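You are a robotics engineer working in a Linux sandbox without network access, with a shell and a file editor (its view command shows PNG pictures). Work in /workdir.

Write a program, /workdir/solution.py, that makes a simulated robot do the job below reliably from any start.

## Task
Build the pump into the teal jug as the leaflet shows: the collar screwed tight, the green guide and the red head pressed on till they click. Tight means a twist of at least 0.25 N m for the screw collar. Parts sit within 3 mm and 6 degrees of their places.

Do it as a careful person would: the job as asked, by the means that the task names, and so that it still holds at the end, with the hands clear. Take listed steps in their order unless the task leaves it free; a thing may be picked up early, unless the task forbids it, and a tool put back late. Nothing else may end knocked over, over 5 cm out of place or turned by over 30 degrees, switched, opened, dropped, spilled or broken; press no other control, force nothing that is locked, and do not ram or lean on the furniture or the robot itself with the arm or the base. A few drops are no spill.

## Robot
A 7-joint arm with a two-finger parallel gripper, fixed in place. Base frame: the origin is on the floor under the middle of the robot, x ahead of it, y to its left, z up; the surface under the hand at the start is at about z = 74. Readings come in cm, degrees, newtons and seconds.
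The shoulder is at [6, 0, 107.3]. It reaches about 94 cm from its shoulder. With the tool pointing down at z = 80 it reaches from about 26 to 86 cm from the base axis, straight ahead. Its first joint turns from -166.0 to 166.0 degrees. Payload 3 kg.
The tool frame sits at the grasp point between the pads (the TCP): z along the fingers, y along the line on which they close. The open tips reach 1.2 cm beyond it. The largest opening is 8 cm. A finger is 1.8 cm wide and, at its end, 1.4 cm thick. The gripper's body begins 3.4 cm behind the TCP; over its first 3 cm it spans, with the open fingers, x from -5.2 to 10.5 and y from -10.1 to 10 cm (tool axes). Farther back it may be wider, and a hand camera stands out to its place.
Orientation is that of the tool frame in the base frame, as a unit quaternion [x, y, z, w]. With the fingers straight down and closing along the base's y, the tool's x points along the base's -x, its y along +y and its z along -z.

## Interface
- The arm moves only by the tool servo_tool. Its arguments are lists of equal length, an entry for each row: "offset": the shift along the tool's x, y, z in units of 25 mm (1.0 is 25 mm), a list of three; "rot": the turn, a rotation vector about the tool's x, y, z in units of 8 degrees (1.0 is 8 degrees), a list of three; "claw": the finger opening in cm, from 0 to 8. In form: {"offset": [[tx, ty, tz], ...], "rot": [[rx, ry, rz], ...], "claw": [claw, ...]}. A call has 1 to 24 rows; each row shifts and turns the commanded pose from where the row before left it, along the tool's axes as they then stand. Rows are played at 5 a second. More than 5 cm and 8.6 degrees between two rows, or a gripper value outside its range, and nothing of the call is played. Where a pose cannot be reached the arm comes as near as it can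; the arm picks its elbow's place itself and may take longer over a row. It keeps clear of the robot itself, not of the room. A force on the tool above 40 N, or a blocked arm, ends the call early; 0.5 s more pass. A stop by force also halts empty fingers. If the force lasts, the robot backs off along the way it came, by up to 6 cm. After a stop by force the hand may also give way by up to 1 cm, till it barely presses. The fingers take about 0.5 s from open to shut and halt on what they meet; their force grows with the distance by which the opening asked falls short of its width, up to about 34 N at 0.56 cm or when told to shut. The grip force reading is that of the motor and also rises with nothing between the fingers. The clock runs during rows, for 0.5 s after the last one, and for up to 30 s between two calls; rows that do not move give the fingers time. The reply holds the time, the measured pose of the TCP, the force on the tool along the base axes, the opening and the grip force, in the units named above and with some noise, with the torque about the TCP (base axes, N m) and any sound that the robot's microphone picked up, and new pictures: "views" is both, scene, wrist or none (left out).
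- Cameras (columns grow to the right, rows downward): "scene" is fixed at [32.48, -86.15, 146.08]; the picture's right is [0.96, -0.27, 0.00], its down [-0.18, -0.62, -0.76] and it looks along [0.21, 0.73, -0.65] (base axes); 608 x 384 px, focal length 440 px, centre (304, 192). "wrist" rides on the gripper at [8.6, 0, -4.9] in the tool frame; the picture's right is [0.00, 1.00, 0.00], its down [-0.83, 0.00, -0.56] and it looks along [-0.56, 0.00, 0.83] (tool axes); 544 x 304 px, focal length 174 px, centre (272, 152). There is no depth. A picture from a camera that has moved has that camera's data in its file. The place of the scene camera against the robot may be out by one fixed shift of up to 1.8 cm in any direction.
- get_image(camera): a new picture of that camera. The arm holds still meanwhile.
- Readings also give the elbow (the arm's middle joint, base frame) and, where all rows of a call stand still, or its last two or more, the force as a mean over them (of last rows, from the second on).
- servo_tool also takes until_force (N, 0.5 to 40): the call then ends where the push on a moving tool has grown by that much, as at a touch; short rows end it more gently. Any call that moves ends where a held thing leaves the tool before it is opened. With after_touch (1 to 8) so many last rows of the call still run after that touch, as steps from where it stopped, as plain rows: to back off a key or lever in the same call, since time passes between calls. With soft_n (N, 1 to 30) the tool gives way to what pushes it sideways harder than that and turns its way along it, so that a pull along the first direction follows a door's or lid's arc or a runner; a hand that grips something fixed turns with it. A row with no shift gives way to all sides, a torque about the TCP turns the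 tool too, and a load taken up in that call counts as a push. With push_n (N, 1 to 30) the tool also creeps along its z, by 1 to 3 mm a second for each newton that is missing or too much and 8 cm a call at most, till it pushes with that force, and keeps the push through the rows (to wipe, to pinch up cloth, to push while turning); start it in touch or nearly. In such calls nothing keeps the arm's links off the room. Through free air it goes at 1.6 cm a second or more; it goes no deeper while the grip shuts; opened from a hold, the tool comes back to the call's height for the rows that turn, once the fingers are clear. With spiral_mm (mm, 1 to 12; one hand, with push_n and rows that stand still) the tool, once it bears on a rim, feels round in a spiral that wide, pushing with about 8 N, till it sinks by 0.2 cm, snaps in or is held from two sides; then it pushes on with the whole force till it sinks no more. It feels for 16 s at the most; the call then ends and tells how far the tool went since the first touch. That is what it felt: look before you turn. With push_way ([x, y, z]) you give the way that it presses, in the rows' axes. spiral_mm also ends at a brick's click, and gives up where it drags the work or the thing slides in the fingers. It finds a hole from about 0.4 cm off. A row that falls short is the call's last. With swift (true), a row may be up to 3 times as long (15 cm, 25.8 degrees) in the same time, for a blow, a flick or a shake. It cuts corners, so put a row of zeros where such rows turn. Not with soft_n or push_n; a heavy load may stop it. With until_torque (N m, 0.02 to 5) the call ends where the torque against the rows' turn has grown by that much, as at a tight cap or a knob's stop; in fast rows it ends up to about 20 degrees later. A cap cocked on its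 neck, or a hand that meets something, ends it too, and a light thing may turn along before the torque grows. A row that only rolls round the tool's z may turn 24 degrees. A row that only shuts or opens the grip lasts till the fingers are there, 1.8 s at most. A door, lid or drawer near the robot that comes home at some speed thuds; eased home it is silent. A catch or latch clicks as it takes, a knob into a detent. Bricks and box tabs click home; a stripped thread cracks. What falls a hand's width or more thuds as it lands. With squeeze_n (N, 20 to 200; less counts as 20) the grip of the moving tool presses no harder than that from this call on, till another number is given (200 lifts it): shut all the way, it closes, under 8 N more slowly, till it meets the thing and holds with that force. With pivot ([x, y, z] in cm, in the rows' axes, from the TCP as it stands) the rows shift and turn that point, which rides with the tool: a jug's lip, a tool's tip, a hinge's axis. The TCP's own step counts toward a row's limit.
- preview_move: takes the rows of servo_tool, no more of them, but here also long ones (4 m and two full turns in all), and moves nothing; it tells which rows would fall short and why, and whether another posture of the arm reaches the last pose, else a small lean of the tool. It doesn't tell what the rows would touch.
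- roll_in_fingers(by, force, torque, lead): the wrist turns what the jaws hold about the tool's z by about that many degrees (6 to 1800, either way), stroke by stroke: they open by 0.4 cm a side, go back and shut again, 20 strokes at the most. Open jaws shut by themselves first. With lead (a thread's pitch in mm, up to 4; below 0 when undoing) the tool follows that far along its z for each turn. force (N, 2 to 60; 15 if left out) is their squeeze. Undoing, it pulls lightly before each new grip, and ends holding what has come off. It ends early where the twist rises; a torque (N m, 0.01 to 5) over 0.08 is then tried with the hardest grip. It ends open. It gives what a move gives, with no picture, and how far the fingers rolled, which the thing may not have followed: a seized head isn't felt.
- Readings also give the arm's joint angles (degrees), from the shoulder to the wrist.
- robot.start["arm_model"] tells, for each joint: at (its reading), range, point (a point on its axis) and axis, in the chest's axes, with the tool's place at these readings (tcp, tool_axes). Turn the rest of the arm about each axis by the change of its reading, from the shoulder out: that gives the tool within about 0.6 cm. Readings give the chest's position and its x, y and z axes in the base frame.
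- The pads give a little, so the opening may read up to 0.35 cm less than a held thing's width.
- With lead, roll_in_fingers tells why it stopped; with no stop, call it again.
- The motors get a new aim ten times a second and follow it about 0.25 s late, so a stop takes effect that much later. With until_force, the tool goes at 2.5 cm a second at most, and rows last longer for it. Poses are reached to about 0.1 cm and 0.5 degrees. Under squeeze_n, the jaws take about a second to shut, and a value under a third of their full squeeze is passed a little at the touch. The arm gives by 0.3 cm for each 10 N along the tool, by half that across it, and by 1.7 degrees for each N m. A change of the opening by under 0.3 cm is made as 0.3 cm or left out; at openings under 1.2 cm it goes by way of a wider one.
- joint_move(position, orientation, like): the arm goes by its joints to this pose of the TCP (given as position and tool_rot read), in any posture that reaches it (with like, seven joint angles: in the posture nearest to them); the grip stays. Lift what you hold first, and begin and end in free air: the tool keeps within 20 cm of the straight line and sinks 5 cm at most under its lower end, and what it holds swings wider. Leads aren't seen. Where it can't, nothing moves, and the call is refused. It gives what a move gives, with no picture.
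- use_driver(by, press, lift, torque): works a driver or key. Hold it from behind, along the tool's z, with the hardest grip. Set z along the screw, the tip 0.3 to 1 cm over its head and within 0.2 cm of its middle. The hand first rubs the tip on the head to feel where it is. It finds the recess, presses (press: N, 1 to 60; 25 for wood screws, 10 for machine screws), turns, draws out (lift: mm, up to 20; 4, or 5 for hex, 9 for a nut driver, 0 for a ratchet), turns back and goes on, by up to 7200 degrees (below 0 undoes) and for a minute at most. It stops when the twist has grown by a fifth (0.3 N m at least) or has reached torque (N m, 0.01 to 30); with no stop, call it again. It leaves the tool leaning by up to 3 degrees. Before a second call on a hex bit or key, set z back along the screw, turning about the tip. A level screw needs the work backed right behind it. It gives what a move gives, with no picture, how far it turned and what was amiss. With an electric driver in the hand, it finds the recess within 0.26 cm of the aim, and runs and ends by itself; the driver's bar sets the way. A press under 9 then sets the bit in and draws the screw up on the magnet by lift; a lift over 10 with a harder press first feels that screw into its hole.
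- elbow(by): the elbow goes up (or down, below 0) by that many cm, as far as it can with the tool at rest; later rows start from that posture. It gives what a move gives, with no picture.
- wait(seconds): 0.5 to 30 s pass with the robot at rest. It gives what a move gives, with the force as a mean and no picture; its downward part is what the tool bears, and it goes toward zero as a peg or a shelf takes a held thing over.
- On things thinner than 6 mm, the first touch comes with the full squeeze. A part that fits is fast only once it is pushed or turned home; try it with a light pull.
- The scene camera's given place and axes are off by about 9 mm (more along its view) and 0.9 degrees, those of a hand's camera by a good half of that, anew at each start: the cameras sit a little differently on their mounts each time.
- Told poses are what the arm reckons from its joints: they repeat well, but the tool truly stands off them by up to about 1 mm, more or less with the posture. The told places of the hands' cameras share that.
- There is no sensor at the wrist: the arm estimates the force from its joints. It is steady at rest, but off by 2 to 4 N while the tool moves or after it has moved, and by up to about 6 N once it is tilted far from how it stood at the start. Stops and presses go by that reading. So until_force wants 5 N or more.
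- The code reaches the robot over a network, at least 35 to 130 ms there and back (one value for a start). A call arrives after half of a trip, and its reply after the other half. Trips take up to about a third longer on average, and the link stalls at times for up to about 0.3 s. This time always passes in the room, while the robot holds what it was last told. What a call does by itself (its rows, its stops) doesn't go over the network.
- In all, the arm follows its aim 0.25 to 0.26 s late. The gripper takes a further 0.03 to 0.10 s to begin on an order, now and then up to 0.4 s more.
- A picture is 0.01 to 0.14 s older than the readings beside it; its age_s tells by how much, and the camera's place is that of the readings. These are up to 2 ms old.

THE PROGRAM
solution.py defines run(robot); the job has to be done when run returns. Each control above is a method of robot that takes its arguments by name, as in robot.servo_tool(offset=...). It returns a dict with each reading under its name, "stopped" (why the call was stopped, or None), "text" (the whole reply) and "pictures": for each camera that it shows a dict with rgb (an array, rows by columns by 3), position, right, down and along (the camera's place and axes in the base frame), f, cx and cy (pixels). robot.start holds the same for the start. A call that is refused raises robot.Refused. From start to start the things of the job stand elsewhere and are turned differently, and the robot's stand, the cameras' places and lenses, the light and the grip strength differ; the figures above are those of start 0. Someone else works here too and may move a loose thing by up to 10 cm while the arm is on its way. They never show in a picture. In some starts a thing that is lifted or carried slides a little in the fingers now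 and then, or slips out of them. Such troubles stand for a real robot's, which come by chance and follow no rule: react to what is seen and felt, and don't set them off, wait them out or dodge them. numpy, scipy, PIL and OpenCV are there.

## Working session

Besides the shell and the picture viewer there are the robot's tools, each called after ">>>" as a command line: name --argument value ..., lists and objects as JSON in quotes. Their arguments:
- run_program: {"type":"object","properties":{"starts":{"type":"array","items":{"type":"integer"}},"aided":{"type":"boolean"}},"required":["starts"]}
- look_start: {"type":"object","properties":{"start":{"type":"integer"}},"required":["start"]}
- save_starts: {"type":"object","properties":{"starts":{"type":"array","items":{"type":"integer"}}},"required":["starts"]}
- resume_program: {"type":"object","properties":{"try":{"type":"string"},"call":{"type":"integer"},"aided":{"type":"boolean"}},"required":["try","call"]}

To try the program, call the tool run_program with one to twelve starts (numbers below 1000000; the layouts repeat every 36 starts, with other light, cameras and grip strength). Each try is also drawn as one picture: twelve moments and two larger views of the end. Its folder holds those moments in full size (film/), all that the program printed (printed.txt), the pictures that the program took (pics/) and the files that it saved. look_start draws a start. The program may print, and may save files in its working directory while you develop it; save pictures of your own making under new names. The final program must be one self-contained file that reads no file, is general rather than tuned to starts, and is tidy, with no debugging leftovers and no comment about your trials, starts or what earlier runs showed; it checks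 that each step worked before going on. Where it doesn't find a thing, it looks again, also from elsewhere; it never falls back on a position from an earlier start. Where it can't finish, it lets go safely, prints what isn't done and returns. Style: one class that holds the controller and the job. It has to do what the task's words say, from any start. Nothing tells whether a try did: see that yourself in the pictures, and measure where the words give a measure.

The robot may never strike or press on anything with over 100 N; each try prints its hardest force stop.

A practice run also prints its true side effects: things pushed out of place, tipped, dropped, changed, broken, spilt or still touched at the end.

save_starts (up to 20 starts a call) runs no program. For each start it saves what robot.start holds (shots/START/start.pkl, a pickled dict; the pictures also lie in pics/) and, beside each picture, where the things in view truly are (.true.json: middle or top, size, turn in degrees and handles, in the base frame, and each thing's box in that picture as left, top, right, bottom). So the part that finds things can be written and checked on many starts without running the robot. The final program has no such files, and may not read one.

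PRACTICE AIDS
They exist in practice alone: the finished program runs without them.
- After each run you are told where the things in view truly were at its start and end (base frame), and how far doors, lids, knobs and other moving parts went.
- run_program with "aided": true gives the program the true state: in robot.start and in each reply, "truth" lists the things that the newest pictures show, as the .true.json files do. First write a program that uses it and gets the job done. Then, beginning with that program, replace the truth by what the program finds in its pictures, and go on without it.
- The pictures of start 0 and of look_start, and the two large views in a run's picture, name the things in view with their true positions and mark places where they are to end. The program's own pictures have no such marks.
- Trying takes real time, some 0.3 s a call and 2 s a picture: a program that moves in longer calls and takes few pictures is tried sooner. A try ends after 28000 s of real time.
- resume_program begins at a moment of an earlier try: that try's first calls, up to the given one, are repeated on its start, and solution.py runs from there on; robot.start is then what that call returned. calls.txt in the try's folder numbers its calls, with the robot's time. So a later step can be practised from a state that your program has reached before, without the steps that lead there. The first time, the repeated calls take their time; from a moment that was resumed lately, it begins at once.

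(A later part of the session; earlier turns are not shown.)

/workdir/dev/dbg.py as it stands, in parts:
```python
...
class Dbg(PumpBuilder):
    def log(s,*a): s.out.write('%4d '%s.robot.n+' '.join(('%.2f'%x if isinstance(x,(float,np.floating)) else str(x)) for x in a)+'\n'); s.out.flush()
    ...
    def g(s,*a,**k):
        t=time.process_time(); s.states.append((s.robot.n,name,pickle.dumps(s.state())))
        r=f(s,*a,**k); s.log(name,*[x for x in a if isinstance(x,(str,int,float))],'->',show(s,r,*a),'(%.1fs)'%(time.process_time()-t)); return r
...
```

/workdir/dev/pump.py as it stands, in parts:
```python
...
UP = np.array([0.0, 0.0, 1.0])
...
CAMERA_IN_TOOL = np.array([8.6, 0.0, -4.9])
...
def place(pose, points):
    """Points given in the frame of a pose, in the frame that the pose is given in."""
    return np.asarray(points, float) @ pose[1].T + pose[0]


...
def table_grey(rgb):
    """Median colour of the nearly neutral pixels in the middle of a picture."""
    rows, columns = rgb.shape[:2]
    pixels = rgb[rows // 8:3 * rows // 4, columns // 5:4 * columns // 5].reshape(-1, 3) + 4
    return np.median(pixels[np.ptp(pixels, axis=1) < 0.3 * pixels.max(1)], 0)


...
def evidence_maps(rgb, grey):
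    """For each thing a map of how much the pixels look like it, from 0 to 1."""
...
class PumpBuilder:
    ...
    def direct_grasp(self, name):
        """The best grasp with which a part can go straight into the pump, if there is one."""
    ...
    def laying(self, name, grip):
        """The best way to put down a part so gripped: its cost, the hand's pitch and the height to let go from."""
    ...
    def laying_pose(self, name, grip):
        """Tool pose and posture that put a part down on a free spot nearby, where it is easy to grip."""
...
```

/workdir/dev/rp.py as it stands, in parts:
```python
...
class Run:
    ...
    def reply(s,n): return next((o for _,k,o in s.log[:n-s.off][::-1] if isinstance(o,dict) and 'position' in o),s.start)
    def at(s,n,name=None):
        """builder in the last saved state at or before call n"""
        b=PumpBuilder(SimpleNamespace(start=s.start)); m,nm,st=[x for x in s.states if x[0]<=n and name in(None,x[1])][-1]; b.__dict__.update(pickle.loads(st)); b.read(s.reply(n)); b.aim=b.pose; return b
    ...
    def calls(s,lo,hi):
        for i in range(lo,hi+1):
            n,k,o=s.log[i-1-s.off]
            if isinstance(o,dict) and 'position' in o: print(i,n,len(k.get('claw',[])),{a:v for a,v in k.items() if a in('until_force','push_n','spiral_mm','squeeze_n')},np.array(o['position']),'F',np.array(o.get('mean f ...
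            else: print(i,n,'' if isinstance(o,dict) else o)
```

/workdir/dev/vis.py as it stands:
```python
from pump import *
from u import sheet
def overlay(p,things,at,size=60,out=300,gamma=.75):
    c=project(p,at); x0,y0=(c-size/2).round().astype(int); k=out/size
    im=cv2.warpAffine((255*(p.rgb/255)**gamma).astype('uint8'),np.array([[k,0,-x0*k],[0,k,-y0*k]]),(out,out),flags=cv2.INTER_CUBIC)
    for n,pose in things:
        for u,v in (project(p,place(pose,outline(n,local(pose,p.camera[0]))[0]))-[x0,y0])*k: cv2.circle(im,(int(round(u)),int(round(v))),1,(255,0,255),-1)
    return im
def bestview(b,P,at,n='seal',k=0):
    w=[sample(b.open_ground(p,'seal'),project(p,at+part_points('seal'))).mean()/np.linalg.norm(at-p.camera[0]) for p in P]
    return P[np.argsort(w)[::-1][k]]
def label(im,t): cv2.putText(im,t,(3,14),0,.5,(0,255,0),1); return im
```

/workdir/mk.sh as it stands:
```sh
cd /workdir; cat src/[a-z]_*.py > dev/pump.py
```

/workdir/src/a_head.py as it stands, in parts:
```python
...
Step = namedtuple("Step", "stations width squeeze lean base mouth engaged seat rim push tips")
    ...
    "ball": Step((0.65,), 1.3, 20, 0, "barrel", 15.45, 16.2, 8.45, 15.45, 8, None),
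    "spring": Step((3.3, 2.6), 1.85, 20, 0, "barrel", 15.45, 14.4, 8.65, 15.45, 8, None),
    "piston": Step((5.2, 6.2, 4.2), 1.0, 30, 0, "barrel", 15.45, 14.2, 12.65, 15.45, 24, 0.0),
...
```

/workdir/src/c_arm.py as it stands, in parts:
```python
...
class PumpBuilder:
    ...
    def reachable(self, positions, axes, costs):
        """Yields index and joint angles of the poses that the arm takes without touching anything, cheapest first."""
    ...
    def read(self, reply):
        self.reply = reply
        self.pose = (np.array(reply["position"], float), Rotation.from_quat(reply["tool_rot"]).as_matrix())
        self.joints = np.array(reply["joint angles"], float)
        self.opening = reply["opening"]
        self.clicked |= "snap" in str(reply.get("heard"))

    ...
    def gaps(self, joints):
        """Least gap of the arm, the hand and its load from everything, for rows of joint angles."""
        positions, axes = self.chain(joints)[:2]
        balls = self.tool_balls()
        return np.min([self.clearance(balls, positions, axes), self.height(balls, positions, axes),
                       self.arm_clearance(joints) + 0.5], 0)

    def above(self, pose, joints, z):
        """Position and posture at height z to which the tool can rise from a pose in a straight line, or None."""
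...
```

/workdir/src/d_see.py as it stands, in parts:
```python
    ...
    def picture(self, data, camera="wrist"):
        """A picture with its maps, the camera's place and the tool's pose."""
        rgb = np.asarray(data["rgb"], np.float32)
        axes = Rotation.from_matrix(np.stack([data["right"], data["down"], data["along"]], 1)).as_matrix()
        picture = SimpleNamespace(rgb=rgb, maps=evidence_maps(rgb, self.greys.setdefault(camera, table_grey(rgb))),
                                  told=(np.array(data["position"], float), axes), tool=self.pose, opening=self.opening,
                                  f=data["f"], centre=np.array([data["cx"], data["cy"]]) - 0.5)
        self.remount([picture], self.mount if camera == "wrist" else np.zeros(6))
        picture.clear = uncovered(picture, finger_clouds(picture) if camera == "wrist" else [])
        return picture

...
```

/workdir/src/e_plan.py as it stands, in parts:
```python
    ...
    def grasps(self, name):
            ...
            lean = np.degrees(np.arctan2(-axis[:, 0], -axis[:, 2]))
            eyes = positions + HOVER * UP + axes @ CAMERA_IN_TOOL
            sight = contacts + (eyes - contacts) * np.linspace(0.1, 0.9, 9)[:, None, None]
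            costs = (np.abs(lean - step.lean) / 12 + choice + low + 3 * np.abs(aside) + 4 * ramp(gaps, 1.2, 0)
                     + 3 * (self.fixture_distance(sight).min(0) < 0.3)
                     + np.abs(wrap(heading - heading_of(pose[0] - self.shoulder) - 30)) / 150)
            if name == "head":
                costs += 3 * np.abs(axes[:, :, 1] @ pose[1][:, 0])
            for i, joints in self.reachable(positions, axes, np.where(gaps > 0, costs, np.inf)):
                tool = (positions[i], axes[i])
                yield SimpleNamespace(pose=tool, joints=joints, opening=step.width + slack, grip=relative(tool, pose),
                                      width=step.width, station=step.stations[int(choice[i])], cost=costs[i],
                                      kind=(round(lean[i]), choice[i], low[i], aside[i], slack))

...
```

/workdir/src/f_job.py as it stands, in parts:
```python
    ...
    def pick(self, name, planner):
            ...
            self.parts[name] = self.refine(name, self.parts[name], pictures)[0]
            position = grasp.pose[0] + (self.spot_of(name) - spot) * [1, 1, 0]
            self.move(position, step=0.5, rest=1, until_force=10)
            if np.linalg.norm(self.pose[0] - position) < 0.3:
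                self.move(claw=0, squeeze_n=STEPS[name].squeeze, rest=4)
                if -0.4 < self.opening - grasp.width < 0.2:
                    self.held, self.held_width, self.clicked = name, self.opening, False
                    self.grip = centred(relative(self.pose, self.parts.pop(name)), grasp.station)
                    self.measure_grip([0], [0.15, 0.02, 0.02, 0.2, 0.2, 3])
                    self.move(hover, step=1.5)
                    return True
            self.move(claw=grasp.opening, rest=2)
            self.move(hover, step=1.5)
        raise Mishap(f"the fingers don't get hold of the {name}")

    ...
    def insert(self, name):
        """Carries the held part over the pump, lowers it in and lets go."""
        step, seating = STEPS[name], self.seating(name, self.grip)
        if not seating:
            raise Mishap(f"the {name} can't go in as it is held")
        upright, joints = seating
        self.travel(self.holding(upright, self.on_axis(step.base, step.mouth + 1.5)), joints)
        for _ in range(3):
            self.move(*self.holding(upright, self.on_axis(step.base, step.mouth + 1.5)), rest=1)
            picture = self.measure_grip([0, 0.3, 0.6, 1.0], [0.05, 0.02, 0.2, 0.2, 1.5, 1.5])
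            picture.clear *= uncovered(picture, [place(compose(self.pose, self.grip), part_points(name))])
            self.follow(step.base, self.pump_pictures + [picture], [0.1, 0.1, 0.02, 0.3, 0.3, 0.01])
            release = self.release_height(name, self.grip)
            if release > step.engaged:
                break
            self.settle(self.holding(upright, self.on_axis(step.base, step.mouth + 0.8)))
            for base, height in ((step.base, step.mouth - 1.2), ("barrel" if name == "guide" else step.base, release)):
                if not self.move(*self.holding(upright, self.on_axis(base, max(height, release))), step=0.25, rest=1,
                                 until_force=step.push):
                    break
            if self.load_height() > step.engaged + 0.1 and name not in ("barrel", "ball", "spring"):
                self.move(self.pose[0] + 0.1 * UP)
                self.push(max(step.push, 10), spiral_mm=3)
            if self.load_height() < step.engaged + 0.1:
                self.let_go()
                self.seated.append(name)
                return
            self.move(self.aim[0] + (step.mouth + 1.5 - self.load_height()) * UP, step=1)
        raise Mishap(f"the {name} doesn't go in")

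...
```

```bash
cd /workdir && python - <<'E'
p='/workdir/src/d_see.py'; s=open(p).read()
s=s.replace('''        picture = SimpleNamespace(rgb=rgb, maps=evidence_maps(rgb, self.greys.setdefault(camera, table_grey(rgb))),
                                  told=(np.array(data["position"], float), axes), tool=self.pose, opening=self.opening,
''','''        position = place(self.pose, CAMERA_IN_TOOL) if camera == "wrist" else np.array(data["position"], float)
        picture = SimpleNamespace(rgb=rgb, maps=evidence_maps(rgb, self.greys.setdefault(camera, table_grey(rgb))),
                                  told=(position, axes), tool=self.pose, opening=self.opening,
''')
open(p,'w').write(s)
E
sh mk.sh; cd dev; cat > q6.py <<'E'
from rp import *
R=Run('031'); R.calls(239,247); R.calls(264,267)
b=R.at(267,'set_down'); pose,j=b.laying_pose('spring',b.grip); print(b.laying('spring',b.grip),pose[0],j,b.joints,b.pose[0])
pose=(pose[0]+2*UP,pose[1])
for z in (0,84,90,96,102,108,116):
    l,r=b.above(b.pose,b.joints,z),b.above(pose,j,z); print(z,l,r)
    if l and r: print(b.gaps(np.linspace(l[1],r[1],12)))
for i in range(240,246):
    n,k,o=R.log[i]
    if n=='joint_move': print(np.array(k['like']),np.array(o['joint angles']) if isinstance(o,dict) else o)
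    elif n=='servo_tool': print('servo',o['joint angles'])
E
OMP_NUM_THREADS=1 python q6.py
```

```text
239 servo_tool 3 {} [42.1   1.61 79.85] F [-0.5 -0.6  1. ] op 1.86  
240 servo_tool 5 {} [41.97  1.65 96.04] F [-1.1  1.6  1.1] op 1.86  
241 joint_move it found no way there; nothing moved
242 joint_move 0 {} [48.24  2.04 96.44] F [-0.8  1.5  0.7] op 1.86  
243 joint_move 0 {} [54.76  1.3  96.55] F [-1.3  0.8  3.2] op 1.86  
244 joint_move 0 {} [61.33 -0.7  96.02] F [-1.9 -0.1  1.5] op 1.86  
245 servo_tool 1 {} [61.22 -0.59 94.38] F [-0.9  2.2  1.9] op 1.86  
246 servo_tool 2 {} [61.22 -0.59 94.4 ] F [-1.   2.   1.4] op 1.86  
247 get_image 
264 servo_tool 2 {} [61.32 -0.53 93.67] F [-1.2 -0.1  1.4] op 1.87  
265 servo_tool 9 {'until_force': 8} [61.28 -0.55 92.76] F [-0.5 -1.   0.9] op 1.87  stopped in row 6: the force on the tool 
266 servo_tool 5 {} [61.28 -0.55 92.77] F [-0.7  -0.68  0.11] op 1.87  
267 servo_tool 2 {} [61.27 -0.55 94.37] F [-2.3  1.7  1.7] op 1.87  
(np.float64(3.8758474643121823), np.float64(44.0), np.float64(0.18929516500531351)) [44.56 17.61 77.92] [-54.88  53.44  48.99 156.11 -25.64 -15.25 -69.52] [ -15.7   11.7    2.9  131.5   80.6   54.7 -134.6] [61.27 -0.55 94.37]
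0 (array([61.27, -0.55, 94.37]), array([ -15.7,   11.7,    2.9,  131.5,   80.6,   54.7, -134.6])) (array([44.56, 17.61, 79.92]), array([-54.88,  53.44,  48.99, 156.11, -25.64, -15.25, -69.52]))
[ 1.42 -1.09 -0.13  0.97 -2.23 -4.68 -6.42 -7.4  -7.45 -6.37 -3.94 -0.03]
84 (array([61.27, -0.55, 94.37]), array([ -15.7,   11.7,    2.9,  131.5,   80.6,   54.7, -134.6])) None
90 (array([61.27, -0.55, 94.37]), array([ -15.7,   11.7,    2.9,  131.5,   80.6,   54.7, -134.6])) None
96 (array([61.27, -0.55, 96.  ]), array([ -15.72,    9.69,    2.8 ,  131.79,   79.5 ,   55.1 , -132.5 ])) None
102 (array([ 61.27,  -0.55, 102.  ]), array([ -14.23,    2.83,    0.88,  131.76,   75.07,   57.18, -124.58])) None
108 (array([ 61.27,  -0.55, 108.  ]), array([ -13.06,   -2.86,   -0.76,  130.27,   70.61,   59.66, -116.65])) None
116 (array([ 61.27,  -0.55, 116.  ]), array([ -12.06,   -8.4 ,   -2.43,  126.  ,   65.17,   63.69, -106.49])) None
[ -17.12   10.54    3.02  131.67   81.73   58.   -135.04] it found no way there; nothing moved
[-12.51  -7.55   1.94 146.96  50.24  57.67 -12.81] [-10.8  -7.3   0.1 146.9  50.2  57.7 -12.7]
[-14.81   1.5    2.48 139.31  65.98  57.83 -73.92] [ -9.9   1.5  -2.6 139.3  66.3  58.  -74.3]
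[ -17.12   10.54    3.02  131.67   81.73   58.   -135.04] [ -16.9   10.6    2.7  131.6   81.7   58.2 -134.8]
servo [-16.7, 12.4, 2.8, 131.6, 83.0, 57.3, -137.3]
servo [-16.7, 12.4, 2.8, 131.6, 82.9, 57.3, -137.2]
```

```bash
cd /workdir && python - <<'E'
p='/workdir/src/e_plan.py'; s=open(p).read()
s=s.replace('''        for i, joints in self.reachable(positions, axes, np.where(gaps > 0, costs, np.inf)):
            return (positions[i], axes[i]), joints
''','''        for i, joints in self.reachable(positions, axes, np.where(gaps > 0, costs, np.inf)):
            if self.above((positions[i], axes[i]), joints, 102):
                return (positions[i], axes[i]), joints
''')
open(p,'w').write(s)
p='/workdir/src/f_job.py'; s=open(p).read()
s=s.replace("[0.15, 0.02, 0.02, 0.2, 0.2, 3]","[0.15, 0.05, 0.02, 0.2, 0.2, 3]").replace("[0.05, 0.02, 0.2, 0.2, 1.5, 1.5]","[0.05, 0.05, 0.2, 0.2, 1.5, 1.5]")
s=s.replace('name not in ("barrel", "ball", "spring"):','name not in ("barrel", "ball"):')
open(p,'w').write(s)
p='/workdir/src/a_head.py'; s=open(p).read()
s=s.replace('"spring": Step((3.3, 2.6), 1.85, 20,','"spring": Step((3.3, 2.6), 1.85, 30,')
open(p,'w').write(s)
E
sh mk.sh
```

```text
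(no output)
```

>>> run_program --starts '[9,15,16]' --aided true

```text
start 9: the program ran to its end; ended at 714 s after 476 calls; force stops 0; side effects: none; picture: runs/032_start9/film.png
truly, at the start (base frame, cm): neck seal middle [73.4, -6.4, 74.7], turned 32.0 degrees; pump barrel middle [70.9, 11.7, 75.5], turned 141.0 degrees; valve ball middle [46.1, 7.5, 74.6], turned -170.0 degrees; pump spring middle [78.5, 35.1, 76.0], turned -149.0 degrees; pump piston middle [59.6, 33.8, 77.5], turned -113.0 degrees; dose ring middle [65.7, -15.6, 74.6], turned -68.0 degrees; screw collar middle [72.0, -19.8, 75.0], turned 158.0 degrees; stem guide middle [57.6, -15.5, 74.8], turned 15.0 degrees; pump head middle [51.5, 2.7, 75.2], turned 62.0 degrees; teal quart jug middle [61.8, 0.0, 81.0], turned -90.0 degrees
truly, at the end (base frame, cm): pump barrel middle [61.9, 0.0, 82.8], turned 153.0 degrees; dose ring middle [61.8, 0.0, 91.0], turned -82.0 degrees; screw collar middle [61.8, 0.0, 87.4], turned 14.0 degrees; stem guide middle [61.9, 0.0, 89.5], turned 25.0 degrees; pump head middle [61.9, -2.0, 93.7], turned -89.0 degrees; teal quart jug middle [61.8, 0.0, 81.0], turned -95.0 degrees; pump leaflet middle [93.1, 5.6, 87.3], turned -78.0 degrees
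the seal slipped out of the fingers; trying again
  REFUSED joint_move it found no way there; nothing moved
  REFUSED joint_move it found no way there; nothing moved
  REFUSED joint_move it found no way there; nothing moved
the arm refuses to move; trying again
the pump is built
real 1138 s
calls 476

start 15: the program ran to its end; ended at 181 s after 122 calls; force stops 0; side effects: none; picture: runs/032_start15/film.png
truly, at the start (base frame, cm): neck seal middle [21.3, 55.5, 74.7], turned 16.0 degrees; pump barrel middle [28.1, 47.5, 75.3], turned 19.0 degrees; valve ball middle [45.3, 49.7, 74.6], turned 167.0 degrees; pump spring middle [19.8, 73.2, 76.0], turned 89.0 degrees; pump piston middle [36.2, 71.7, 77.5], turned 176.0 degrees; dose ring middle [53.5, 32.3, 74.6], turned 119.0 degrees; screw collar middle [54.0, 50.3, 75.0], turned 109.0 degrees; stem guide middle [45.0, 44.7, 74.8], turned 43.0 degrees; pump head middle [52.3, 61.5, 75.2], turned 67.0 degrees; teal quart jug middle [36.6, 57.8, 81.0], turned -45.0 degrees
truly, at the end (base frame, cm): neck seal middle [36.7, 58.0, 86.9], turned -14.0 degrees; pump barrel middle [28.1, 47.5, 75.3], turned 19.0 degrees; valve ball middle [45.3, 49.7, 74.6], turned 167.0 degrees; pump spring middle [19.8, 73.2, 76.0], turned 89.0 degrees; pump piston middle [36.2, 71.7, 77.5], turned 176.0 degrees; screw collar middle [54.0, 50.3, 75.0], turned 109.0 degrees; stem guide middle [45.0, 44.7, 74.8], turned 43.0 degrees; pump head middle [52.3, 61.5, 75.2], turned 67.0 degrees; teal quart jug middle [36.7, 57.9, 81.0], turned -45.0 degrees; pump leaflet middle [60.3, 77.4, 87.3], turned -44.0 degrees
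there is no free way for the arm; trying again
there is no free way for the arm; trying again
there is no free way for the arm; trying again
there is no free way for the arm; trying again
there is no free way for the arm; trying again
the barrel doesn't get into its place; not done: barrel, ball, spring, piston, collar, guide, ring, head
real 207 s
calls 122

start 16: the program ran to its end; ended at 752 s after 494 calls; force stops 0; side effects: none; picture: runs/032_start16/film.png
truly, at the start (base frame, cm): neck seal middle [55.0, 46.3, 74.7], turned -157.0 degrees; pump barrel middle [40.0, 67.9, 75.5], turned 162.0 degrees; valve ball middle [39.3, 38.7, 74.6], turned -10.0 degrees; pump spring middle [29.6, 60.8, 76.0], turned 73.0 degrees; pump piston middle [21.8, 69.2, 77.5], turned -88.0 degrees; dose ring middle [43.8, 32.6, 74.6], turned -179.0 degrees; screw collar middle [50.3, 23.5, 75.0], turned 137.0 degrees; stem guide middle [57.7, 52.8, 74.8], turned 120.0 degrees; pump head middle [68.1, 42.4, 75.2], turned 83.0 degrees
truly, at the end (base frame, cm): pump barrel middle [40.2, 54.4, 82.8], turned 52.0 degrees; dose ring middle [40.2, 54.4, 91.0], turned -149.0 degrees; screw collar middle [40.2, 54.3, 87.4], turned 26.0 degrees; stem guide middle [40.2, 54.4, 89.5], turned 38.0 degrees; pump head middle [41.7, 52.9, 93.7], turned -45.0 degrees; teal quart jug middle [40.2, 54.3, 81.0], turned -50.0 degrees; pump leaflet middle [55.2, 81.6, 87.3], turned -46.0 degrees
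  REFUSED joint_move it found no way there; nothing moved
the piston slipped out of the fingers; trying again
the guide slipped out of the fingers; trying again
the pump is built
real 1273 s
calls 494
```

```bash
cd /workdir; grep -v "has_moved\|find\|locate" runs/032_start9/trace.txt | sed 's/the force on the tool changed.*got/FORCE/' | cut -c1-170
```

```text
  28 calibrate -> [-0.26  0.15 -0.81  0.24 -0.49 -0.01] z 74.00 err [-0.02  0.01  0.  ] tilt 0.0/0 yaw 0.1 (0.4s)
  37 calibrate -> [-0.26  0.14 -0.81  0.22 -0.48 -0.01] z 74.00 err [-0.02  0.   -0.  ] tilt 0.0/0 yaw 0.1 (0.5s)
  37 calibrate -> [-0.27  0.23 -0.87  0.52 -0.46 -0.03] z 74.01 err [-0.02  0.    0.01] tilt 0.0/0 yaw 0.1 (4.4s)
  44 direct_grasp seal -> kind [0.  0.  0.3 0.  1.3] cost 1.1 op 5.0 h -220 (0.3s)
  49   fit pick seal 3 share 0.91 d [ 0.01 -0.   -0.01] [ 0.  0. -0.] err [-0.08 -0.02  0.04] tilt 0.0/0
  52   fit measure_grip seal 1 share 0.74 d [0.   0.   0.01] [ 0.03 -0.08  0.09] err [-0.06  0.   -0.05] tilt 0.3/0
  53    | stopped in row 3: the held thing left the tool; the commanded pose is now the measured one z 5.96 F [-1.2 -1.   0.6]
  63 direct_grasp seal -> kind [0.  0.  0.3 0.  1.3] cost 0.3 op 5.0 h 20 (0.3s)
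  67   fit pick seal 3 share 0.93 d [ 0.   -0.01 -0.  ] [-0.  0.  0.] err [-0.07  0.03  0.05] tilt 0.0/0
  70   fit measure_grip seal 1 share 0.84 d [-0.01 -0.01  0.  ] [-0.02 -0.02 -0.03] err [-0.   -0.02 -0.04] tilt 0.3/0
  71 pick seal -> (True, 3.55) (2.0s)
  76   fit measure_grip seal 1 share 0.79 d [ 0.01  0.02 -0.01] [ 0.    0.03 -0.  ] err [-0.06  0.02 -0.01] tilt 0.2/0
  76   fit follow neck 4 share 0.86 d [ 0.01 -0.01 -0.  ] [ 0.02 -0.03 -0.  ] err [-0.02 -0.01  0.  ] tilt 0.0/0 yaw 0.1
  84 let_go -> [ 0.06  0.02 13.11] (0.0s)
  84 insert seal -> None (0.6s)
  87    | stopped in row 14: FORCE z 15.72 F [-0.9  0.4  2.4]
  89 push 30 -> [ 0.06  0.02 14.88] (0.0s)
  90 press_home seal -> True (0.0s)
  96   fit inspect seal 2 share 0.88 d [ 0.13  0.01 -0.01] [ 0.01 -0.09  0.  ] err [ 0.01 -0.   -0.05] tilt 0.1/0
  96 inspect seal -> -0.01 (1.3s)
  96 install seal -> None (5.6s)
 102 direct_grasp barrel -> kind [71.    0.    0.55  0.    1.3 ] cost 8.9 op 3.8 h 51 (0.1s)
 106   fit pick barrel 3 share 0.94 d [ 0.   -0.02  0.03] [-0.29  0.24  0.03] err [-0.02 -0.01 -0.01] tilt 86.1/86
 109   fit measure_grip barrel 1 share 0.89 d [0.03 0.01 0.  ] [-0.    0.    0.06] err [-0.02  0.02 -0.  ] tilt 86.1/86
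 110 pick barrel -> (True, 2.45) (3.2s)
 115   fit measure_grip barrel 1 share 0.76 d [ 0.   -0.03  0.03] [ 0.05  0.36 -0.  ] err [-0.03  0.02  0.15] tilt 0.1/1
 115   fit follow seal 3 share 0.88 d [0.   0.   0.01] [ 0.05 -0.   -0.  ] err [ 0.01  0.   -0.04] tilt 0.1/0
 124 let_go -> [ 0.09 -0.05  4.98] (0.0s)
 124 insert barrel -> None (0.5s)
 131 push 30 -> [ 0.27 -0.04 16.55] (0.0s)
 132 press_home barrel -> True (0.1s)
 138   fit inspect barrel 2 share 0.88 d [-0.   0.  -0.1] [0.03 0.05 0.  ] err [ 0.    0.   -0.04] tilt 0.1/0
 138 inspect barrel -> -0.10 (1.8s)
 138 install barrel -> None (5.6s)
 144 direct_grasp ball -> kind [0.   0.   0.55 0.   1.3 ] cost 0.6 op 2.6 h 40 (0.1s)
 148   fit pick ball 3 share 0.58 d [-0.14 -0.06 -0.  ] [-0.  0.  0.] err [-0.17 -0.06  0.05] tilt 0.0/0
 151   fit measure_grip ball 1 share 0.59 d [ 0.09 -0.01  0.  ] [-0. -0.  0.] err [-0.09 -0.02  0.06] tilt 0.1/0
 152 pick ball -> (True, 1.1) (1.1s)
 157   fit measure_grip ball 1 share 0.67 d [ 0.   -0.01 -0.66] [-0.    0.01  0.  ] err [-0.04  0.   -0.67] tilt 0.2/0
 157   fit follow barrel 3 share 0.86 d [0.   0.01 0.  ] [-0.   -0.01 -0.  ] err [ 0.01  0.01 -0.04] tilt 0.0/0
 164 let_go -> [ 0.09  0.03 14.44] (0.0s)
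 164 insert ball -> None (0.4s)
 167   fit inspect ball 1 share 0.81 d [-0.01  0.01 -0.  ] [-0. -0.  0.] err [0.   0.01 0.31] tilt 0.0/92
 167   fit follow barrel 2 share 0.88 d [-0. -0. -0.] [ 0.03  0.02 -0.  ] err [ 0.    0.01 -0.04] tilt 0.1/0
 167 inspect ball -> -0.00 (0.4s)
 167 install ball -> None (1.9s)
 175 direct_grasp spring -> kind [5.  0.  0.3 0.  1.3] cost 0.7 op 3.2 h 60 (0.6s)
 181   fit pick spring 3 share 0.67 d [ 0.   -0.02 -0.  ] [ 0. -0. -0.] err [-0.06 -0.05  0.  ] tilt 0.0/0
 184   fit measure_grip spring 1 share 0.55 d [ 0.   -0.01 -0.01] [ 0.   -0.03 -0.02] err [-0.   -0.02 -0.  ] tilt 0.2/1
 185 pick spring -> (True, 1.84) (1.9s)
 190   fit measure_grip spring 1 share 0.63 d [ 0.    0.02 -0.27] [-0.01 -0.62 -0.  ] err [ 0.    0.03 -0.34] tilt 0.5/1
 190   fit follow barrel 3 share 0.84 d [ 0.  0. -0.] [ 0.02 -0.02 -0.  ] err [ 0.    0.01 -0.04] tilt 0.1/0
 196 let_go -> [ 0.12  0.01 12.61] (0.0s)
 196 insert spring -> None (0.5s)
 199   fit inspect spring 1 share 0.80 d [-0.   -0.13 -0.  ] [-0.01 -0.07  0.  ] err [ 0.01 -0.03  0.06] tilt 0.1/0
 199   fit follow barrel 2 share 0.88 d [-0. -0. -0.] [-0.02  0.02 -0.  ] err [ 0.    0.01 -0.04] tilt 0.1/0
 199 inspect spring -> -0.00 (0.4s)
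 199 install spring -> None (2.9s)
 205 direct_grasp piston -> kind [0.  0.  0.3 0.  1.3] cost 0.4 op 2.3 h 80 (0.8s)
 209   fit pick piston 3 share 0.87 d [ 0.01 -0.   -0.  ] [ 0.01  0.   -0.  ] err [-0.06 -0.02  0.  ] tilt 0.0/0
 212   fit measure_grip piston 1 share 0.85 d [ 0.04  0.01 -0.  ] [-0.   -0.06  0.  ] err [-0.02  0.03 -0.  ] tilt 0.1/0
 213 pick piston -> (True, 1.02) (2.2s)
 218   fit measure_grip piston 1 share 0.89 d [-0.    0.   -0.03] [ 0.01 -0.57  0.  ] err [-0.02  0.   -0.05] tilt 0.5/0
 218   fit follow barrel 3 share 0.85 d [ 0. -0. -0.] [ 0.   -0.02 -0.  ] err [ 0.    0.   -0.05] tilt 0.1/0
 226 let_go -> [ 0.14 -0.05 12.75] (0.0s)
 226 insert piston -> None (0.5s)
 231    | stopped in row 15: FORCE z 20.97 F [-0.6 -0.3  2. ]
 233 push 30 -> [ 0.38 -0.02 20.74] (0.0s)
 234 press_home piston -> True (0.1s)
 240   fit inspect piston 2 share 0.92 d [ 0.03 -0.07 -0.08] [-0.26 -0.11 -0.  ] err [-0.06  0.03 -0.03] tilt 0.3/0
 240   fit follow barrel 2 share 0.76 d [-0.01 -0.02  0.01] [0.32 0.35 0.  ] err [-0.1  -0.01 -0.03] tilt 0.5/0
 240 inspect piston -> -0.08 (1.4s)
 240 install piston -> None (4.2s)
 246 direct_grasp collar -> kind [-35.    0.    0.3   0.    1.3] cost 0.4 op 6.0 h 30 (0.3s)
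 250   fit pick collar 3 share 0.88 d [ 0.   -0.01 -0.01] [ 0.  0. -0.] err [-0.03 -0.01 -0.01] tilt 0.0/0
 253   fit measure_grip collar 1 share 0.79 d [ 0.01  0.   -0.01] [-0.    0.01  0.  ] err [-0.05 -0.05 -0.01] tilt 0.0/0
 254 pick collar -> (True, 4.62) (1.9s)
 259   fit measure_grip collar 1 share 0.81 d [ 0.02  0.01 -0.03] [ 0.01 -0.42  0.01] err [-0.04  0.   -0.1 ] tilt 0.6/0
 259   fit follow barrel 3 share 0.79 d [-0.   -0.    0.01] [-0.02  0.01 -0.  ] err [-0.1  -0.02 -0.02] tilt 0.5/0
 266 let_go -> [ 0.09 -0.19 13.3 ] (0.0s)
 266 insert collar -> None (0.6s)
 266 stroke_range -> (np.float64(130.0), 220.0, array([ 12.23,  16.18, -10.15, 131.92, -69.94,  26.16, -64.07])) (0.1s)
 273 orbit -70 7 -> -70 [ 0.07 -0.09 14.81] M [-0.19, -0.11, 0.17] (0.0s)
 274 orbit -70 7 -> -69 [ 0.06 -0.   14.72] M [-0.31, 0.14, 0.2] (0.0s)
 275 orbit -70 7 -> -70 [ 0.09  0.03 14.68] M [-0.16, -0.07, -0.02] (0.0s)
 279 orbit 210.23 8 -> 210 [ 0.24 -0.16 14.48] M [-0.22, 0.14, 0.17] (0.0s)
 282 orbit -70 7 -> -70 [ 0.07 -0.06 14.68] M [-0.04, 0.17, 0.21] (0.0s)
 283 orbit -70 7 -> -70 [ 0.03  0.01 14.6 ] M [-0.04, -0.12, 0.03] (0.0s)
 284 orbit -70 7 -> -70 [ 0.07  0.06 14.55] M [0.01, 0.15, 0.17] (0.0s)
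 288 orbit 209.97 8 -> 210 [ 0.22 -0.15 14.4 ] M [0.05, 0.08, 0.22] (0.0s)
 291 orbit -70 7 -> -70 [ 0.03 -0.11 14.54] M [-0.05, 0.12, 0.26] (0.0s)
 292 orbit -70 7 -> -70 [ 0.01 -0.   14.47] M [-0.15, 0.09, 0.25] (0.0s)
 293 orbit -69.68 7 -> -69 [ 0.1   0.08 14.43] M [0.18, -0.09, -0.01] (0.0s)
 297 orbit 209.76 8 -> 210 [ 0.24 -0.28 14.35] M [0.09, -0.18, 0.19] (0.0s)
 300 orbit -70 7 -> -70 [ 0.1  -0.   14.34] M [-0.11, -0.02, 0.29] (0.0s)
 301 orbit -70 7 -> -70 [ 0.06  0.01 14.3 ] M [-0.03, -0.01, 0.07] (0.0s)
 302 orbit -70 7 -> -70 [ 0.09  0.02 14.21] M [0.17, -0.18, 0.01] (0.0s)
 306 orbit 210.09 8 -> 210 [ 0.21 -0.07 14.07] M [-0.08, -0.16, 0.17] (0.0s)
 309 orbit -70 7 -> -70 [ 0.   -0.11 14.2 ] M [-0.14, -0.06, 0.35] (0.0s)
 310    | stopped in row 7: the torque grew by the amount asked; the commanded pose is now the measured one z 14.28 F [4.5 1.9 0.7]
 310 orbit -70 7 -> -31 [ 0.16  0.06 14.12] M [-0.1, 0.29, 0.25] (0.0s)
 311 orbit -5 1.50 -> -3 [ 0.19  0.07 14.16] M [-0.08, 0.0, 1.09] (0.0s)
 316 twist -> 0.74 (0.0s)
 322 twist -> 0.29 (0.0s)
 323 screw_collar -> True (0.4s)
 331   fit inspect collar 2 share 0.86 d [-0.16  0.06 -0.05] [-0.66 -0.48  0.  ] err [-0.02  0.   -0.04] tilt 0.8/0
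 331   fit follow barrel 2 share 0.92 d [ 0.    0.02 -0.  ] [-0.42 -0.94  0.  ] err [-0.    0.01 -0.03] tilt 0.5/0
 331   fit follow piston 2 share 0.91 d [-0.1   0.03 -0.01] [0.51 0.02 0.  ] err [ 0.04 -0.04 -0.04] tilt 0.3/0
 331 inspect collar -> -0.05 (1.8s)
 331 install collar -> None (4.6s)
 338 direct_grasp guide -> kind [0.  0.  0.3 0.  1.3] cost 0.4 op 4.5 h 30 (0.3s)
 342   fit pick guide 3 share 0.93 d [ 0.   -0.01 -0.  ] [0. 0. 0.] err [-0.05 -0.01  0.05] tilt 0.0/0
 345   fit measure_grip guide 1 share 0.86 d [-0.01  0.   -0.  ] [-0.    0.02  0.01] err [ 0.   -0.04  0.05] tilt 0.1/0
 346 pick guide -> (True, 3.04) (2.2s)
 351   fit measure_grip guide 1 share 0.87 d [ 0.01  0.   -0.01] [-0.    0.27 -0.  ] err [-0.03 -0.02 -0.06] tilt 0.4/0
 351   fit follow piston 3 share 0.90 d [-0.02  0.01 -0.01] [ 0.08  0.05 -0.  ] err [ 0.02 -0.03 -0.05] tilt 0.3/0
 357 let_go -> [ 0.03 -0.04 14.76] (0.0s)
 357 insert guide -> None (0.4s)
 362    | stopped in row 15: FORCE z 17.71 F [0.3 0.  1.6]
 363    | heard: snap z 17.59 F [-10.1   0.3  30.1]
 364 push 30 -> [-0.01  0.14 17.58] (0.0s)
 365 press_home guide -> True (0.1s)
 373   fit inspect guide 2 share 0.89 d [-0.05 -0.   -0.07] [-0.05  0.75 -0.  ] err [-0.12  0.01  0.04] tilt 0.8/0
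 373   fit follow barrel 2 share 0.00 d [0. 0. 0.] [0. 0. 0.] err [-0.    0.01 -0.03] tilt 0.5/0
 373   fit follow piston 2 share 0.95 d [-0.03  0.01  0.  ] [-0.01  0.39  0.  ] err [-0.11 -0.02 -0.05] tilt 0.5/0
 373 inspect guide -> -0.07 (1.5s)
 373 install guide -> None (4.2s)
 379 direct_grasp ring -> kind [0.   0.   0.55 0.   1.3 ] cost 0.8 op 3.4 h 50 (0.2s)
 395 direct_grasp ring -> kind [10.    0.    0.55  0.    1.3 ] cost 1.7 op 3.4 h 70 (0.2s)
 400   fit pick ring 3 share 0.95 d [ 0.   -0.01 -0.01] [-0. -0.  0.] err [-0.04  0.01 -0.  ] tilt 0.0/0
 403   fit measure_grip ring 1 share 0.88 d [-0.01 -0.   -0.01] [0.   0.01 0.  ] err [-0.06  0.01 -0.01] tilt 0.0/0
 404 pick ring -> (True, 1.98) (3.4s)
 409   fit measure_grip ring 1 share 0.83 d [ 0.01  0.   -0.01] [-0.    0.25 -0.  ] err [-0.02 -0.06 -0.03] tilt 0.2/0
 409   fit follow piston 3 share 0.93 d [ 0.02 -0.01 -0.  ] [-0.01  0.01 -0.  ] err [-0.09 -0.03 -0.05] tilt 0.5/0
 416 let_go -> [ 0.04 -0.09 16.39] (0.0s)
 416 insert ring -> None (0.4s)
 424   fit inspect ring 2 share 0.85 d [-0.01 -0.03 -0.1 ] [-0.48  0.22 -0.  ] err [ 0.02  0.02 -0.05] tilt 0.5/0
 424   fit follow barrel 2 share 0.00 d [0. 0. 0.] [0. 0. 0.] err [-0.    0.01 -0.03] tilt 0.5/0
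 424   fit follow piston 2 share 0.81 d [ 0.02 -0.01 -0.01] [-0.29 -0.02  0.  ] err [-0.08 -0.05 -0.06] tilt 0.3/0
 424 inspect ring -> -0.10 (1.4s)
 424 install ring -> None (5.3s)
 442 direct_grasp head -> kind [10.   0.   0.3  0.   1.3] cost 3.6 op 4.9 h 10 (0.3s)
 448   fit pick head 3 share 0.90 d [-0.03 -0.02 -0.01] [-0.   0.  -0.1] err [-0.05 -0.01 -0.01] tilt 0.0/0 yaw -0.5
 451   fit measure_grip head 1 share 0.54 d [0.07 0.   0.01] [-0.   -0.05 -0.41] err [-0.18  0.    0.  ] tilt 0.1/0 yaw 4.1
 452 pick head -> (True, 3.47) (5.8s)
 457   fit measure_grip head 1 share 0.66 d [-0.   -0.03  0.04] [-0.   -0.47 -0.07] err [0.03 0.04 0.04] tilt 0.5/0 yaw -1.1
 457   fit follow piston 3 share 0.81 d [-0.01  0.01 -0.01] [-0.02  0.    0.  ] err [-0.09 -0.03 -0.06] tilt 0.3/0
 464 let_go -> [ 0.06 -0.   19.03] (0.0s)
 464 insert head -> None (0.6s)
 467    | stopped in row 15: FORCE z 22.62 F [-0.8  0.9  1.5]
 468    | heard: snap z 22.08 F [-4.5  0.6 29.4]
 469 push 30 -> [ 0.23 -0.   22.07] (0.0s)
 470 press_home head -> True (0.1s)
 476   fit inspect head 2 share 0.88 d [ 0.01  0.05 -0.06] [-0.22 -0.52  0.35] err [-0.04 -0.04 -0.05] tilt 0.6/0 yaw -0.6
 476   fit follow barrel 2 share 0.00 d [0. 0. 0.] [0. 0. 0.] err [-0.    0.01 -0.03] tilt 0.5/0
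 476   fit follow piston 2 share 0.00 d [0. 0. 0.] [0. 0. 0.] err [-0.09 -0.03 -0.06] tilt 0.3/0
 476 inspect head -> -0.06 (2.1s)
 476 install head -> None (9.5s)
```

View /workdir/runs/032_start9/film.png

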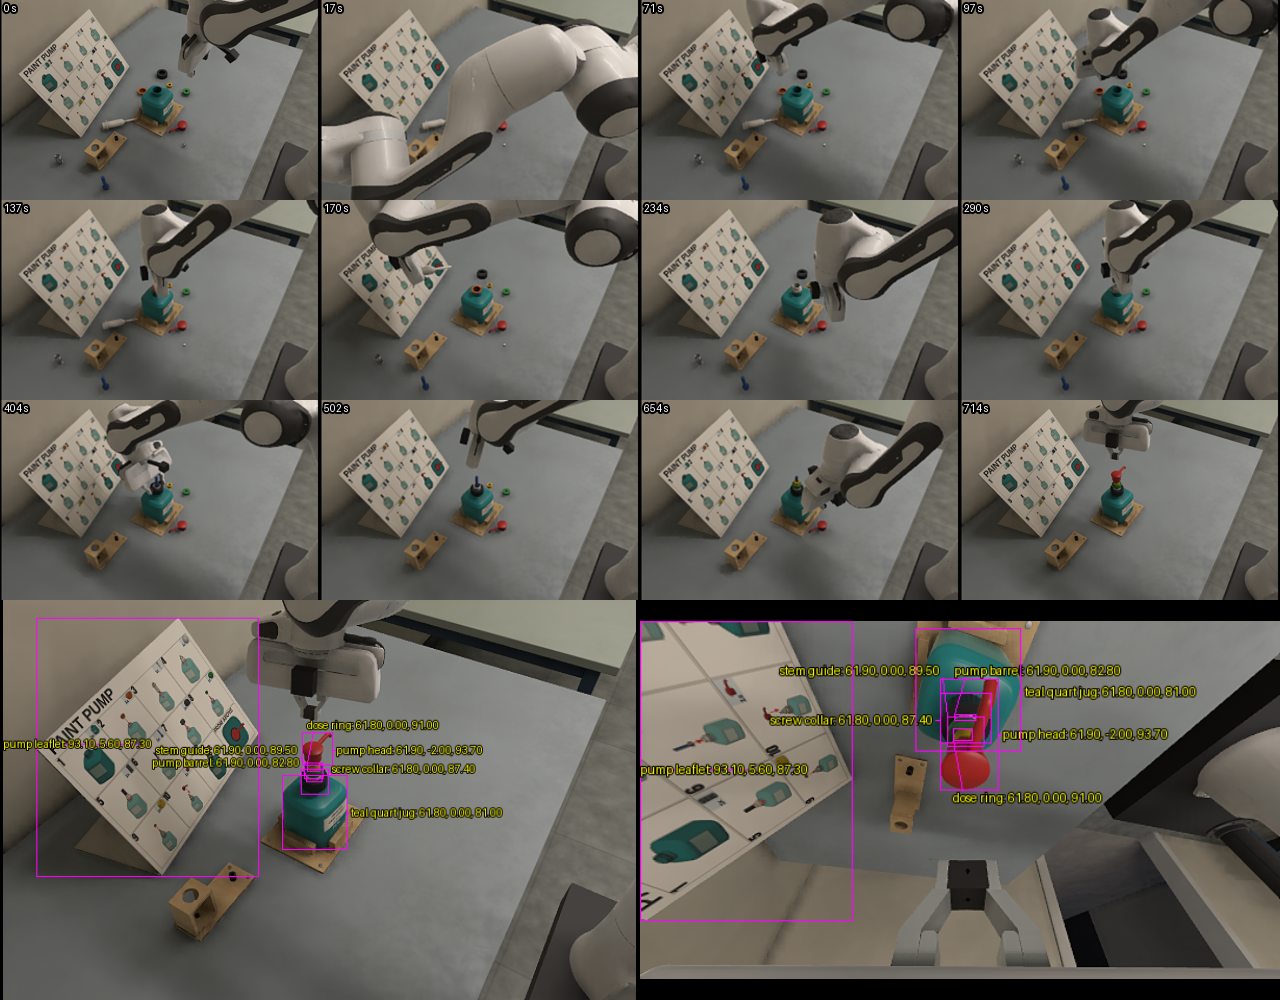

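```bash
cd /workdir; cat > dev/t.sh <<'E'
# t.sh RUN [grep -v pattern]
f=$(ls -d /workdir/runs/$1* | tail -1)/trace.txt
awk -v a=${2:-0} -v b=${3:-99999} '$1>=a && $1<=b' $f | grep -v "${4:-has_moved\|locate\|follow\|fit pick\|-> None}" | sed 's/the force on the tool changed.*got/FORCE/; s/; the commanded pose is now the measured one//; s/ ([0-9.]*s)$//; s/np.float64//g; s/  */ /g' | cut -c1-170
E
sh dev/t.sh 032_start15 90; echo; sh dev/t.sh 032_start16 0 999 "has_moved\|locate\|follow\|fit pick\|-> None\|find.*True\|orbit.*-> -70\|orbit.*-> 2\|measure_grip\|inspect.* ->\|let_go\|FORCE"
```

```text
 94 find barrel 2 True 1.37=0.78+0.90 (array([-13.34, -1.43, 1.27]), 'err [-0.01 -0.09 -0.07] tilt 83.9/84')
 94 direct_grasp barrel -> kind [-54. 0. 0.3 0. 1.3] cost 5.0 op 3.8 h -247
 103 find barrel 2 True 1.35=0.76+0.89 (array([-13.32, -1.44, 1.35]), 'err [ 0. -0.08 0.01] tilt 84.0/84')
 103 direct_grasp barrel -> kind [-54. 0. 0.3 0. 1.3] cost 4.9 op 3.8 h -247
 112 find barrel 2 True 1.35=0.76+0.89 (array([-13.33, -1.44, 1.34]), 'err [ 0. -0.08 0.01] tilt 84.0/84')
 112 direct_grasp barrel -> kind [-54. 0. 0.3 0. 1.3] cost 4.9 op 3.8 h -247
 121 find barrel 2 True 1.36=0.76+0.90 (array([-13.35, -1.44, 1.31]), 'err [-0.02 -0.1 -0.02] tilt 83.8/84')
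 121 direct_grasp barrel -> kind [-54. 0. 0.3 0. 1.3] cost 4.9 op 3.8 h -247

 28 calibrate -> [-0.05 0.24 -0.15 -0.44 -0.23 0.07] z 74.00 err [-0.03 -0.02 -0. ] tilt 0.0/0 yaw 0.2
 37 calibrate -> [-0.01 0.14 -0.14 -0.72 -0.33 0.13] z 74.01 err [-0.02 -0.01 0.01] tilt 0.0/0 yaw 0.2
 37 calibrate -> [-0.03 0.18 -0.17 -0.58 -0.23 0.14] z 74.03 err [-0.02 -0.02 0.03] tilt 0.0/0 yaw 0.2
 43 direct_grasp seal -> kind [0. 0. 0.3 0. 1.3] cost 0.3 op 5.0 h 80
 51 pick seal -> (True, 3.67)
 67 | stopped in row 14: FORCE z 15.74 F [-0.3 -1.1 1.3]
 69 push 30 -> [ 0.04 0.06 14.87]
 70 press_home seal -> True
 76 fit inspect seal 2 share 0.80 d [ 0.03 0.11 -0.04] [-0.08 0.62 -0. ] err [ 0.01 -0.01 -0.06] tilt 0.6/0
 82 direct_grasp barrel -> kind [-86. 0. 0.55 0. 1.3 ] cost 8.8 op 3.8 h -108
 90 pick barrel -> (True, 2.42)
 114 push 30 -> [ 0.18 0.14 16.53]
 115 press_home barrel -> True
 121 fit inspect barrel 2 share 0.83 d [ 0.02 0.02 -0.12] [-0.01 -0.36 0. ] err [ 0.04 0. -0.04] tilt 0.4/0
 127 direct_grasp ball -> kind [0. 0. 0.55 0. 1.3 ] cost 0.6 op 2.6 h 80
 135 pick ball -> (True, 1.13)
 151 fit inspect ball 1 share 0.84 d [ 0.03 -0.04 0. ] [-0. -0. -0.] err [ 0.02 -0.03 0.33] tilt 0.0/37
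 157 direct_grasp spring -> kind [0. 0. 0.3 0. 1.3] cost 1.0 op 3.2 h 0
 167 pick spring -> (True, 1.79)
 183 fit inspect spring 1 share 0.76 d [-0.04 0.03 -0. ] [ 0.01 -0.03 0. ] err [0.07 0.02 0.08] tilt 0.0/0
 189 direct_grasp piston -> kind [0. 0. 0.3 0. 1.3] cost 0.3 op 2.3 h -250
 197 | stopped in row 3: the held thing left the tool z 9.90 F [ 0.2 -1.1 -1.3]
 206 direct_grasp piston -> kind [0. 0. 0.3 0. 1.3] cost 0.3 op 2.3 h -250
 214 pick piston -> (True, 1.01)
 230 | stopped in row 14: FORCE z 21.90 F [-0.1 -1.6 0. ]
 232 push 30 -> [ 0.16 0.39 20.75]
 233 press_home piston -> True
 239 fit inspect piston 2 share 0.87 d [ 0.12 -0.02 -0.13] [-0.94 -0.15 0. ] err [ 0.02 -0.02 -0.06] tilt 1.0/1
 245 direct_grasp collar -> kind [-35. 0. 0.3 0. 1.3] cost 0.3 op 6.0 h 60
 253 pick collar -> (True, 4.56)
 266 stroke_range -> ((190.0), 220.0, array([ 75.34, 26.79, -16.55, 117.79, -56.4 , 23.62, -77.97]))
 294 orbit -5 1.50 -> -5 [-0.04 0.09 14.02] M [-0.09, 0.03, 0.04]
 299 twist -> 0.02
 309 orbit -5 1.50 -> -5 [-0.08 0.09 13.83] M [-0.33, 0.15, -0.01]
 314 twist -> -0.05
 322 | stopped in row 4: the torque grew by the amount asked z 14.06 F [ 0.9 0.7 -1.3]
 322 orbit -70 7 -> -15 [-0.05 0.2 13.88] M [0.17, -0.1, 0.03]
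 323 orbit -5 1.50 -> -4 [-0.04 0.21 13.88] M [0.11, 0.25, 0.79]
 328 twist -> 0.35
 329 | stopped in row 2: the torque grew by the amount asked z 14.02 F [ 0.3 -0.7 -1.2]
 329 orbit -70 7 -> -1 [-0. 0.15 13.84] M [-0.11, 0.26, -0.09]
 330 orbit -5 1.50 -> -3 [-0.02 0.11 13.85] M [-0.13, 0.17, 0.95]
 335 twist -> 0.46
 341 twist -> -0.05
 342 screw_collar -> True
 349 fit inspect collar 2 share 0.76 d [-0.09 -0.06 -0.09] [-0.16 -0.11 0. ] err [-0.04 -0.01 -0.06] tilt 0.2/0
 355 direct_grasp guide -> kind [0. 0. 0.3 0. 1.3] cost 0.4 op 4.5 h 60
 371 direct_grasp guide -> kind [-10. 0. 0.3 0. 1.3] cost 1.8 op 4.5 h 70
 379 | stopped in row 3: the held thing left the tool z 5.88 F [ 0.2 -1.4 -1.6]
 388 direct_grasp guide -> kind [10. 0. 0.3 0. 1.3] cost 1.8 op 4.5 h -180
 396 pick guide -> (True, 3.04)
 412 | stopped in row 15: FORCE z 17.70 F [ 0.4 -2.1 -0.3]
 413 | heard: snap z 17.60 F [ -5.8 -12.3 30.8]
 414 push 30 -> [ 0.04 0.07 17.57]
 415 press_home guide -> True
 423 fit inspect guide 2 share 0.82 d [ 0. -0.01 -0.12] [-0.39 0.87 -0. ] err [ 0.01 -0.07 0.01] tilt 1.0/0
 430 direct_grasp ring -> kind [0. 0. 0.55 0. 1.3 ] cost 0.6 op 3.4 h 70
 438 pick ring -> (True, 1.99)
 455 fit inspect ring 2 share 0.87 d [ 0. 0.01 -0.08] [-0.3 -0.42 -0. ] err [ 0.02 -0.07 -0.01] tilt 0.5/0
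 461 direct_grasp head -> kind [0. 0. 0.3 0. 1.3] cost 0.6 op 4.9 h 80
 469 pick head -> (True, 3.43)
 485 | stopped in row 15: FORCE z 22.70 F [-0.2 -3. -0.9]
 486 | heard: snap z 22.07 F [-4.2 -8.6 30. ]
 487 push 30 -> [ 0.09 0.16 22.04]
 488 press_home head -> True
 494 fit inspect head 2 share 0.85 d [ 0.01 0.03 -0.12] [-0.13 0.17 0.06] err [-0.02 0.01 -0.09] tilt 0.2/0 yaw 0.2
```

```bash
cd /workdir/dev && cat > q6.py <<'E'
from rp import *
R=Run('032_start15'); b=R.at(94,'direct_grasp'); g=b.direct_grasp('barrel'); b.opening=g.opening; print(g.pose[0],g.pose[1][:,2],g.joints,b.joints)
h,j=b.above(g.pose,g.joints,g.pose[0][2]+4); pose=(h,g.pose[1])
for z in (0,84,90,96,102,108,116):
    l,r=b.above(b.pose,b.joints,z),b.above(pose,j,z); print(z,r)
    if l and r: print(b.gaps(np.linspace(l[1],r[1],12)))
for t in('032_start9','032_start16'):
  R=Run(t)
  for i,(n,k,o) in enumerate(R.log):
    if n=='joint_move' and isinstance(o,str): r=R.reply(i+1); print(t,i+1,np.array(r['joint angles']),'->',np.array(k['like']).round(),np.array(r['position']).round(),np.array(k['position']).round())
E
OMP_NUM_THREADS=1 python q6.py
```

```text
[29.41 44.25 76.15] [-0.19  0.46 -0.87] [  7.43  43.72  42.77 142.46  -5.93  -6.73 -67.77] [  65.1   14.4    1.9  138.   -12.5   24.7 -117.3]
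0 (array([29.41, 44.25, 80.15]), array([  0.87,  38.75,  48.47, 144.72, -13.76,  -2.48, -58.99]))
[ 5.09  5.19  3.63  2.36  1.59  0.6  -0.08 -0.14 -0.16  0.08  1.04  2.08]
84 None
90 None
96 None
102 None
108 None
116 None
032_start9 430 [  1.5 -12.4  -3.3 130.1   3.2  67.1  36.8] -> [-19. -64.  12. 166.  17.  75. 113.] [ 52.  -1. 108.] [ 31.  -0. 108.]
032_start9 433 [-12.  -46.9   7.1 154.1  12.2  72.5  87.5] -> [-19. -64.  12. 166.  17.  75. 113.] [ 37.   0. 111.] [ 31.  -0. 108.]
032_start9 434 [-12.  -46.9   7.1 154.1  12.2  72.5  87.5] -> [-13. -49.   8. 156.  13.  73.  91.] [ 37.   0. 111.] [ 36.   0. 110.]
032_start16 92 [  61.6   59.7    6.1   33.    -5.2   87.2 -186.9] -> [ 86.  45. -11.  81. -64. 105. -52.] [ 41.  71. 102.] [ 40.  55. 102.]
```

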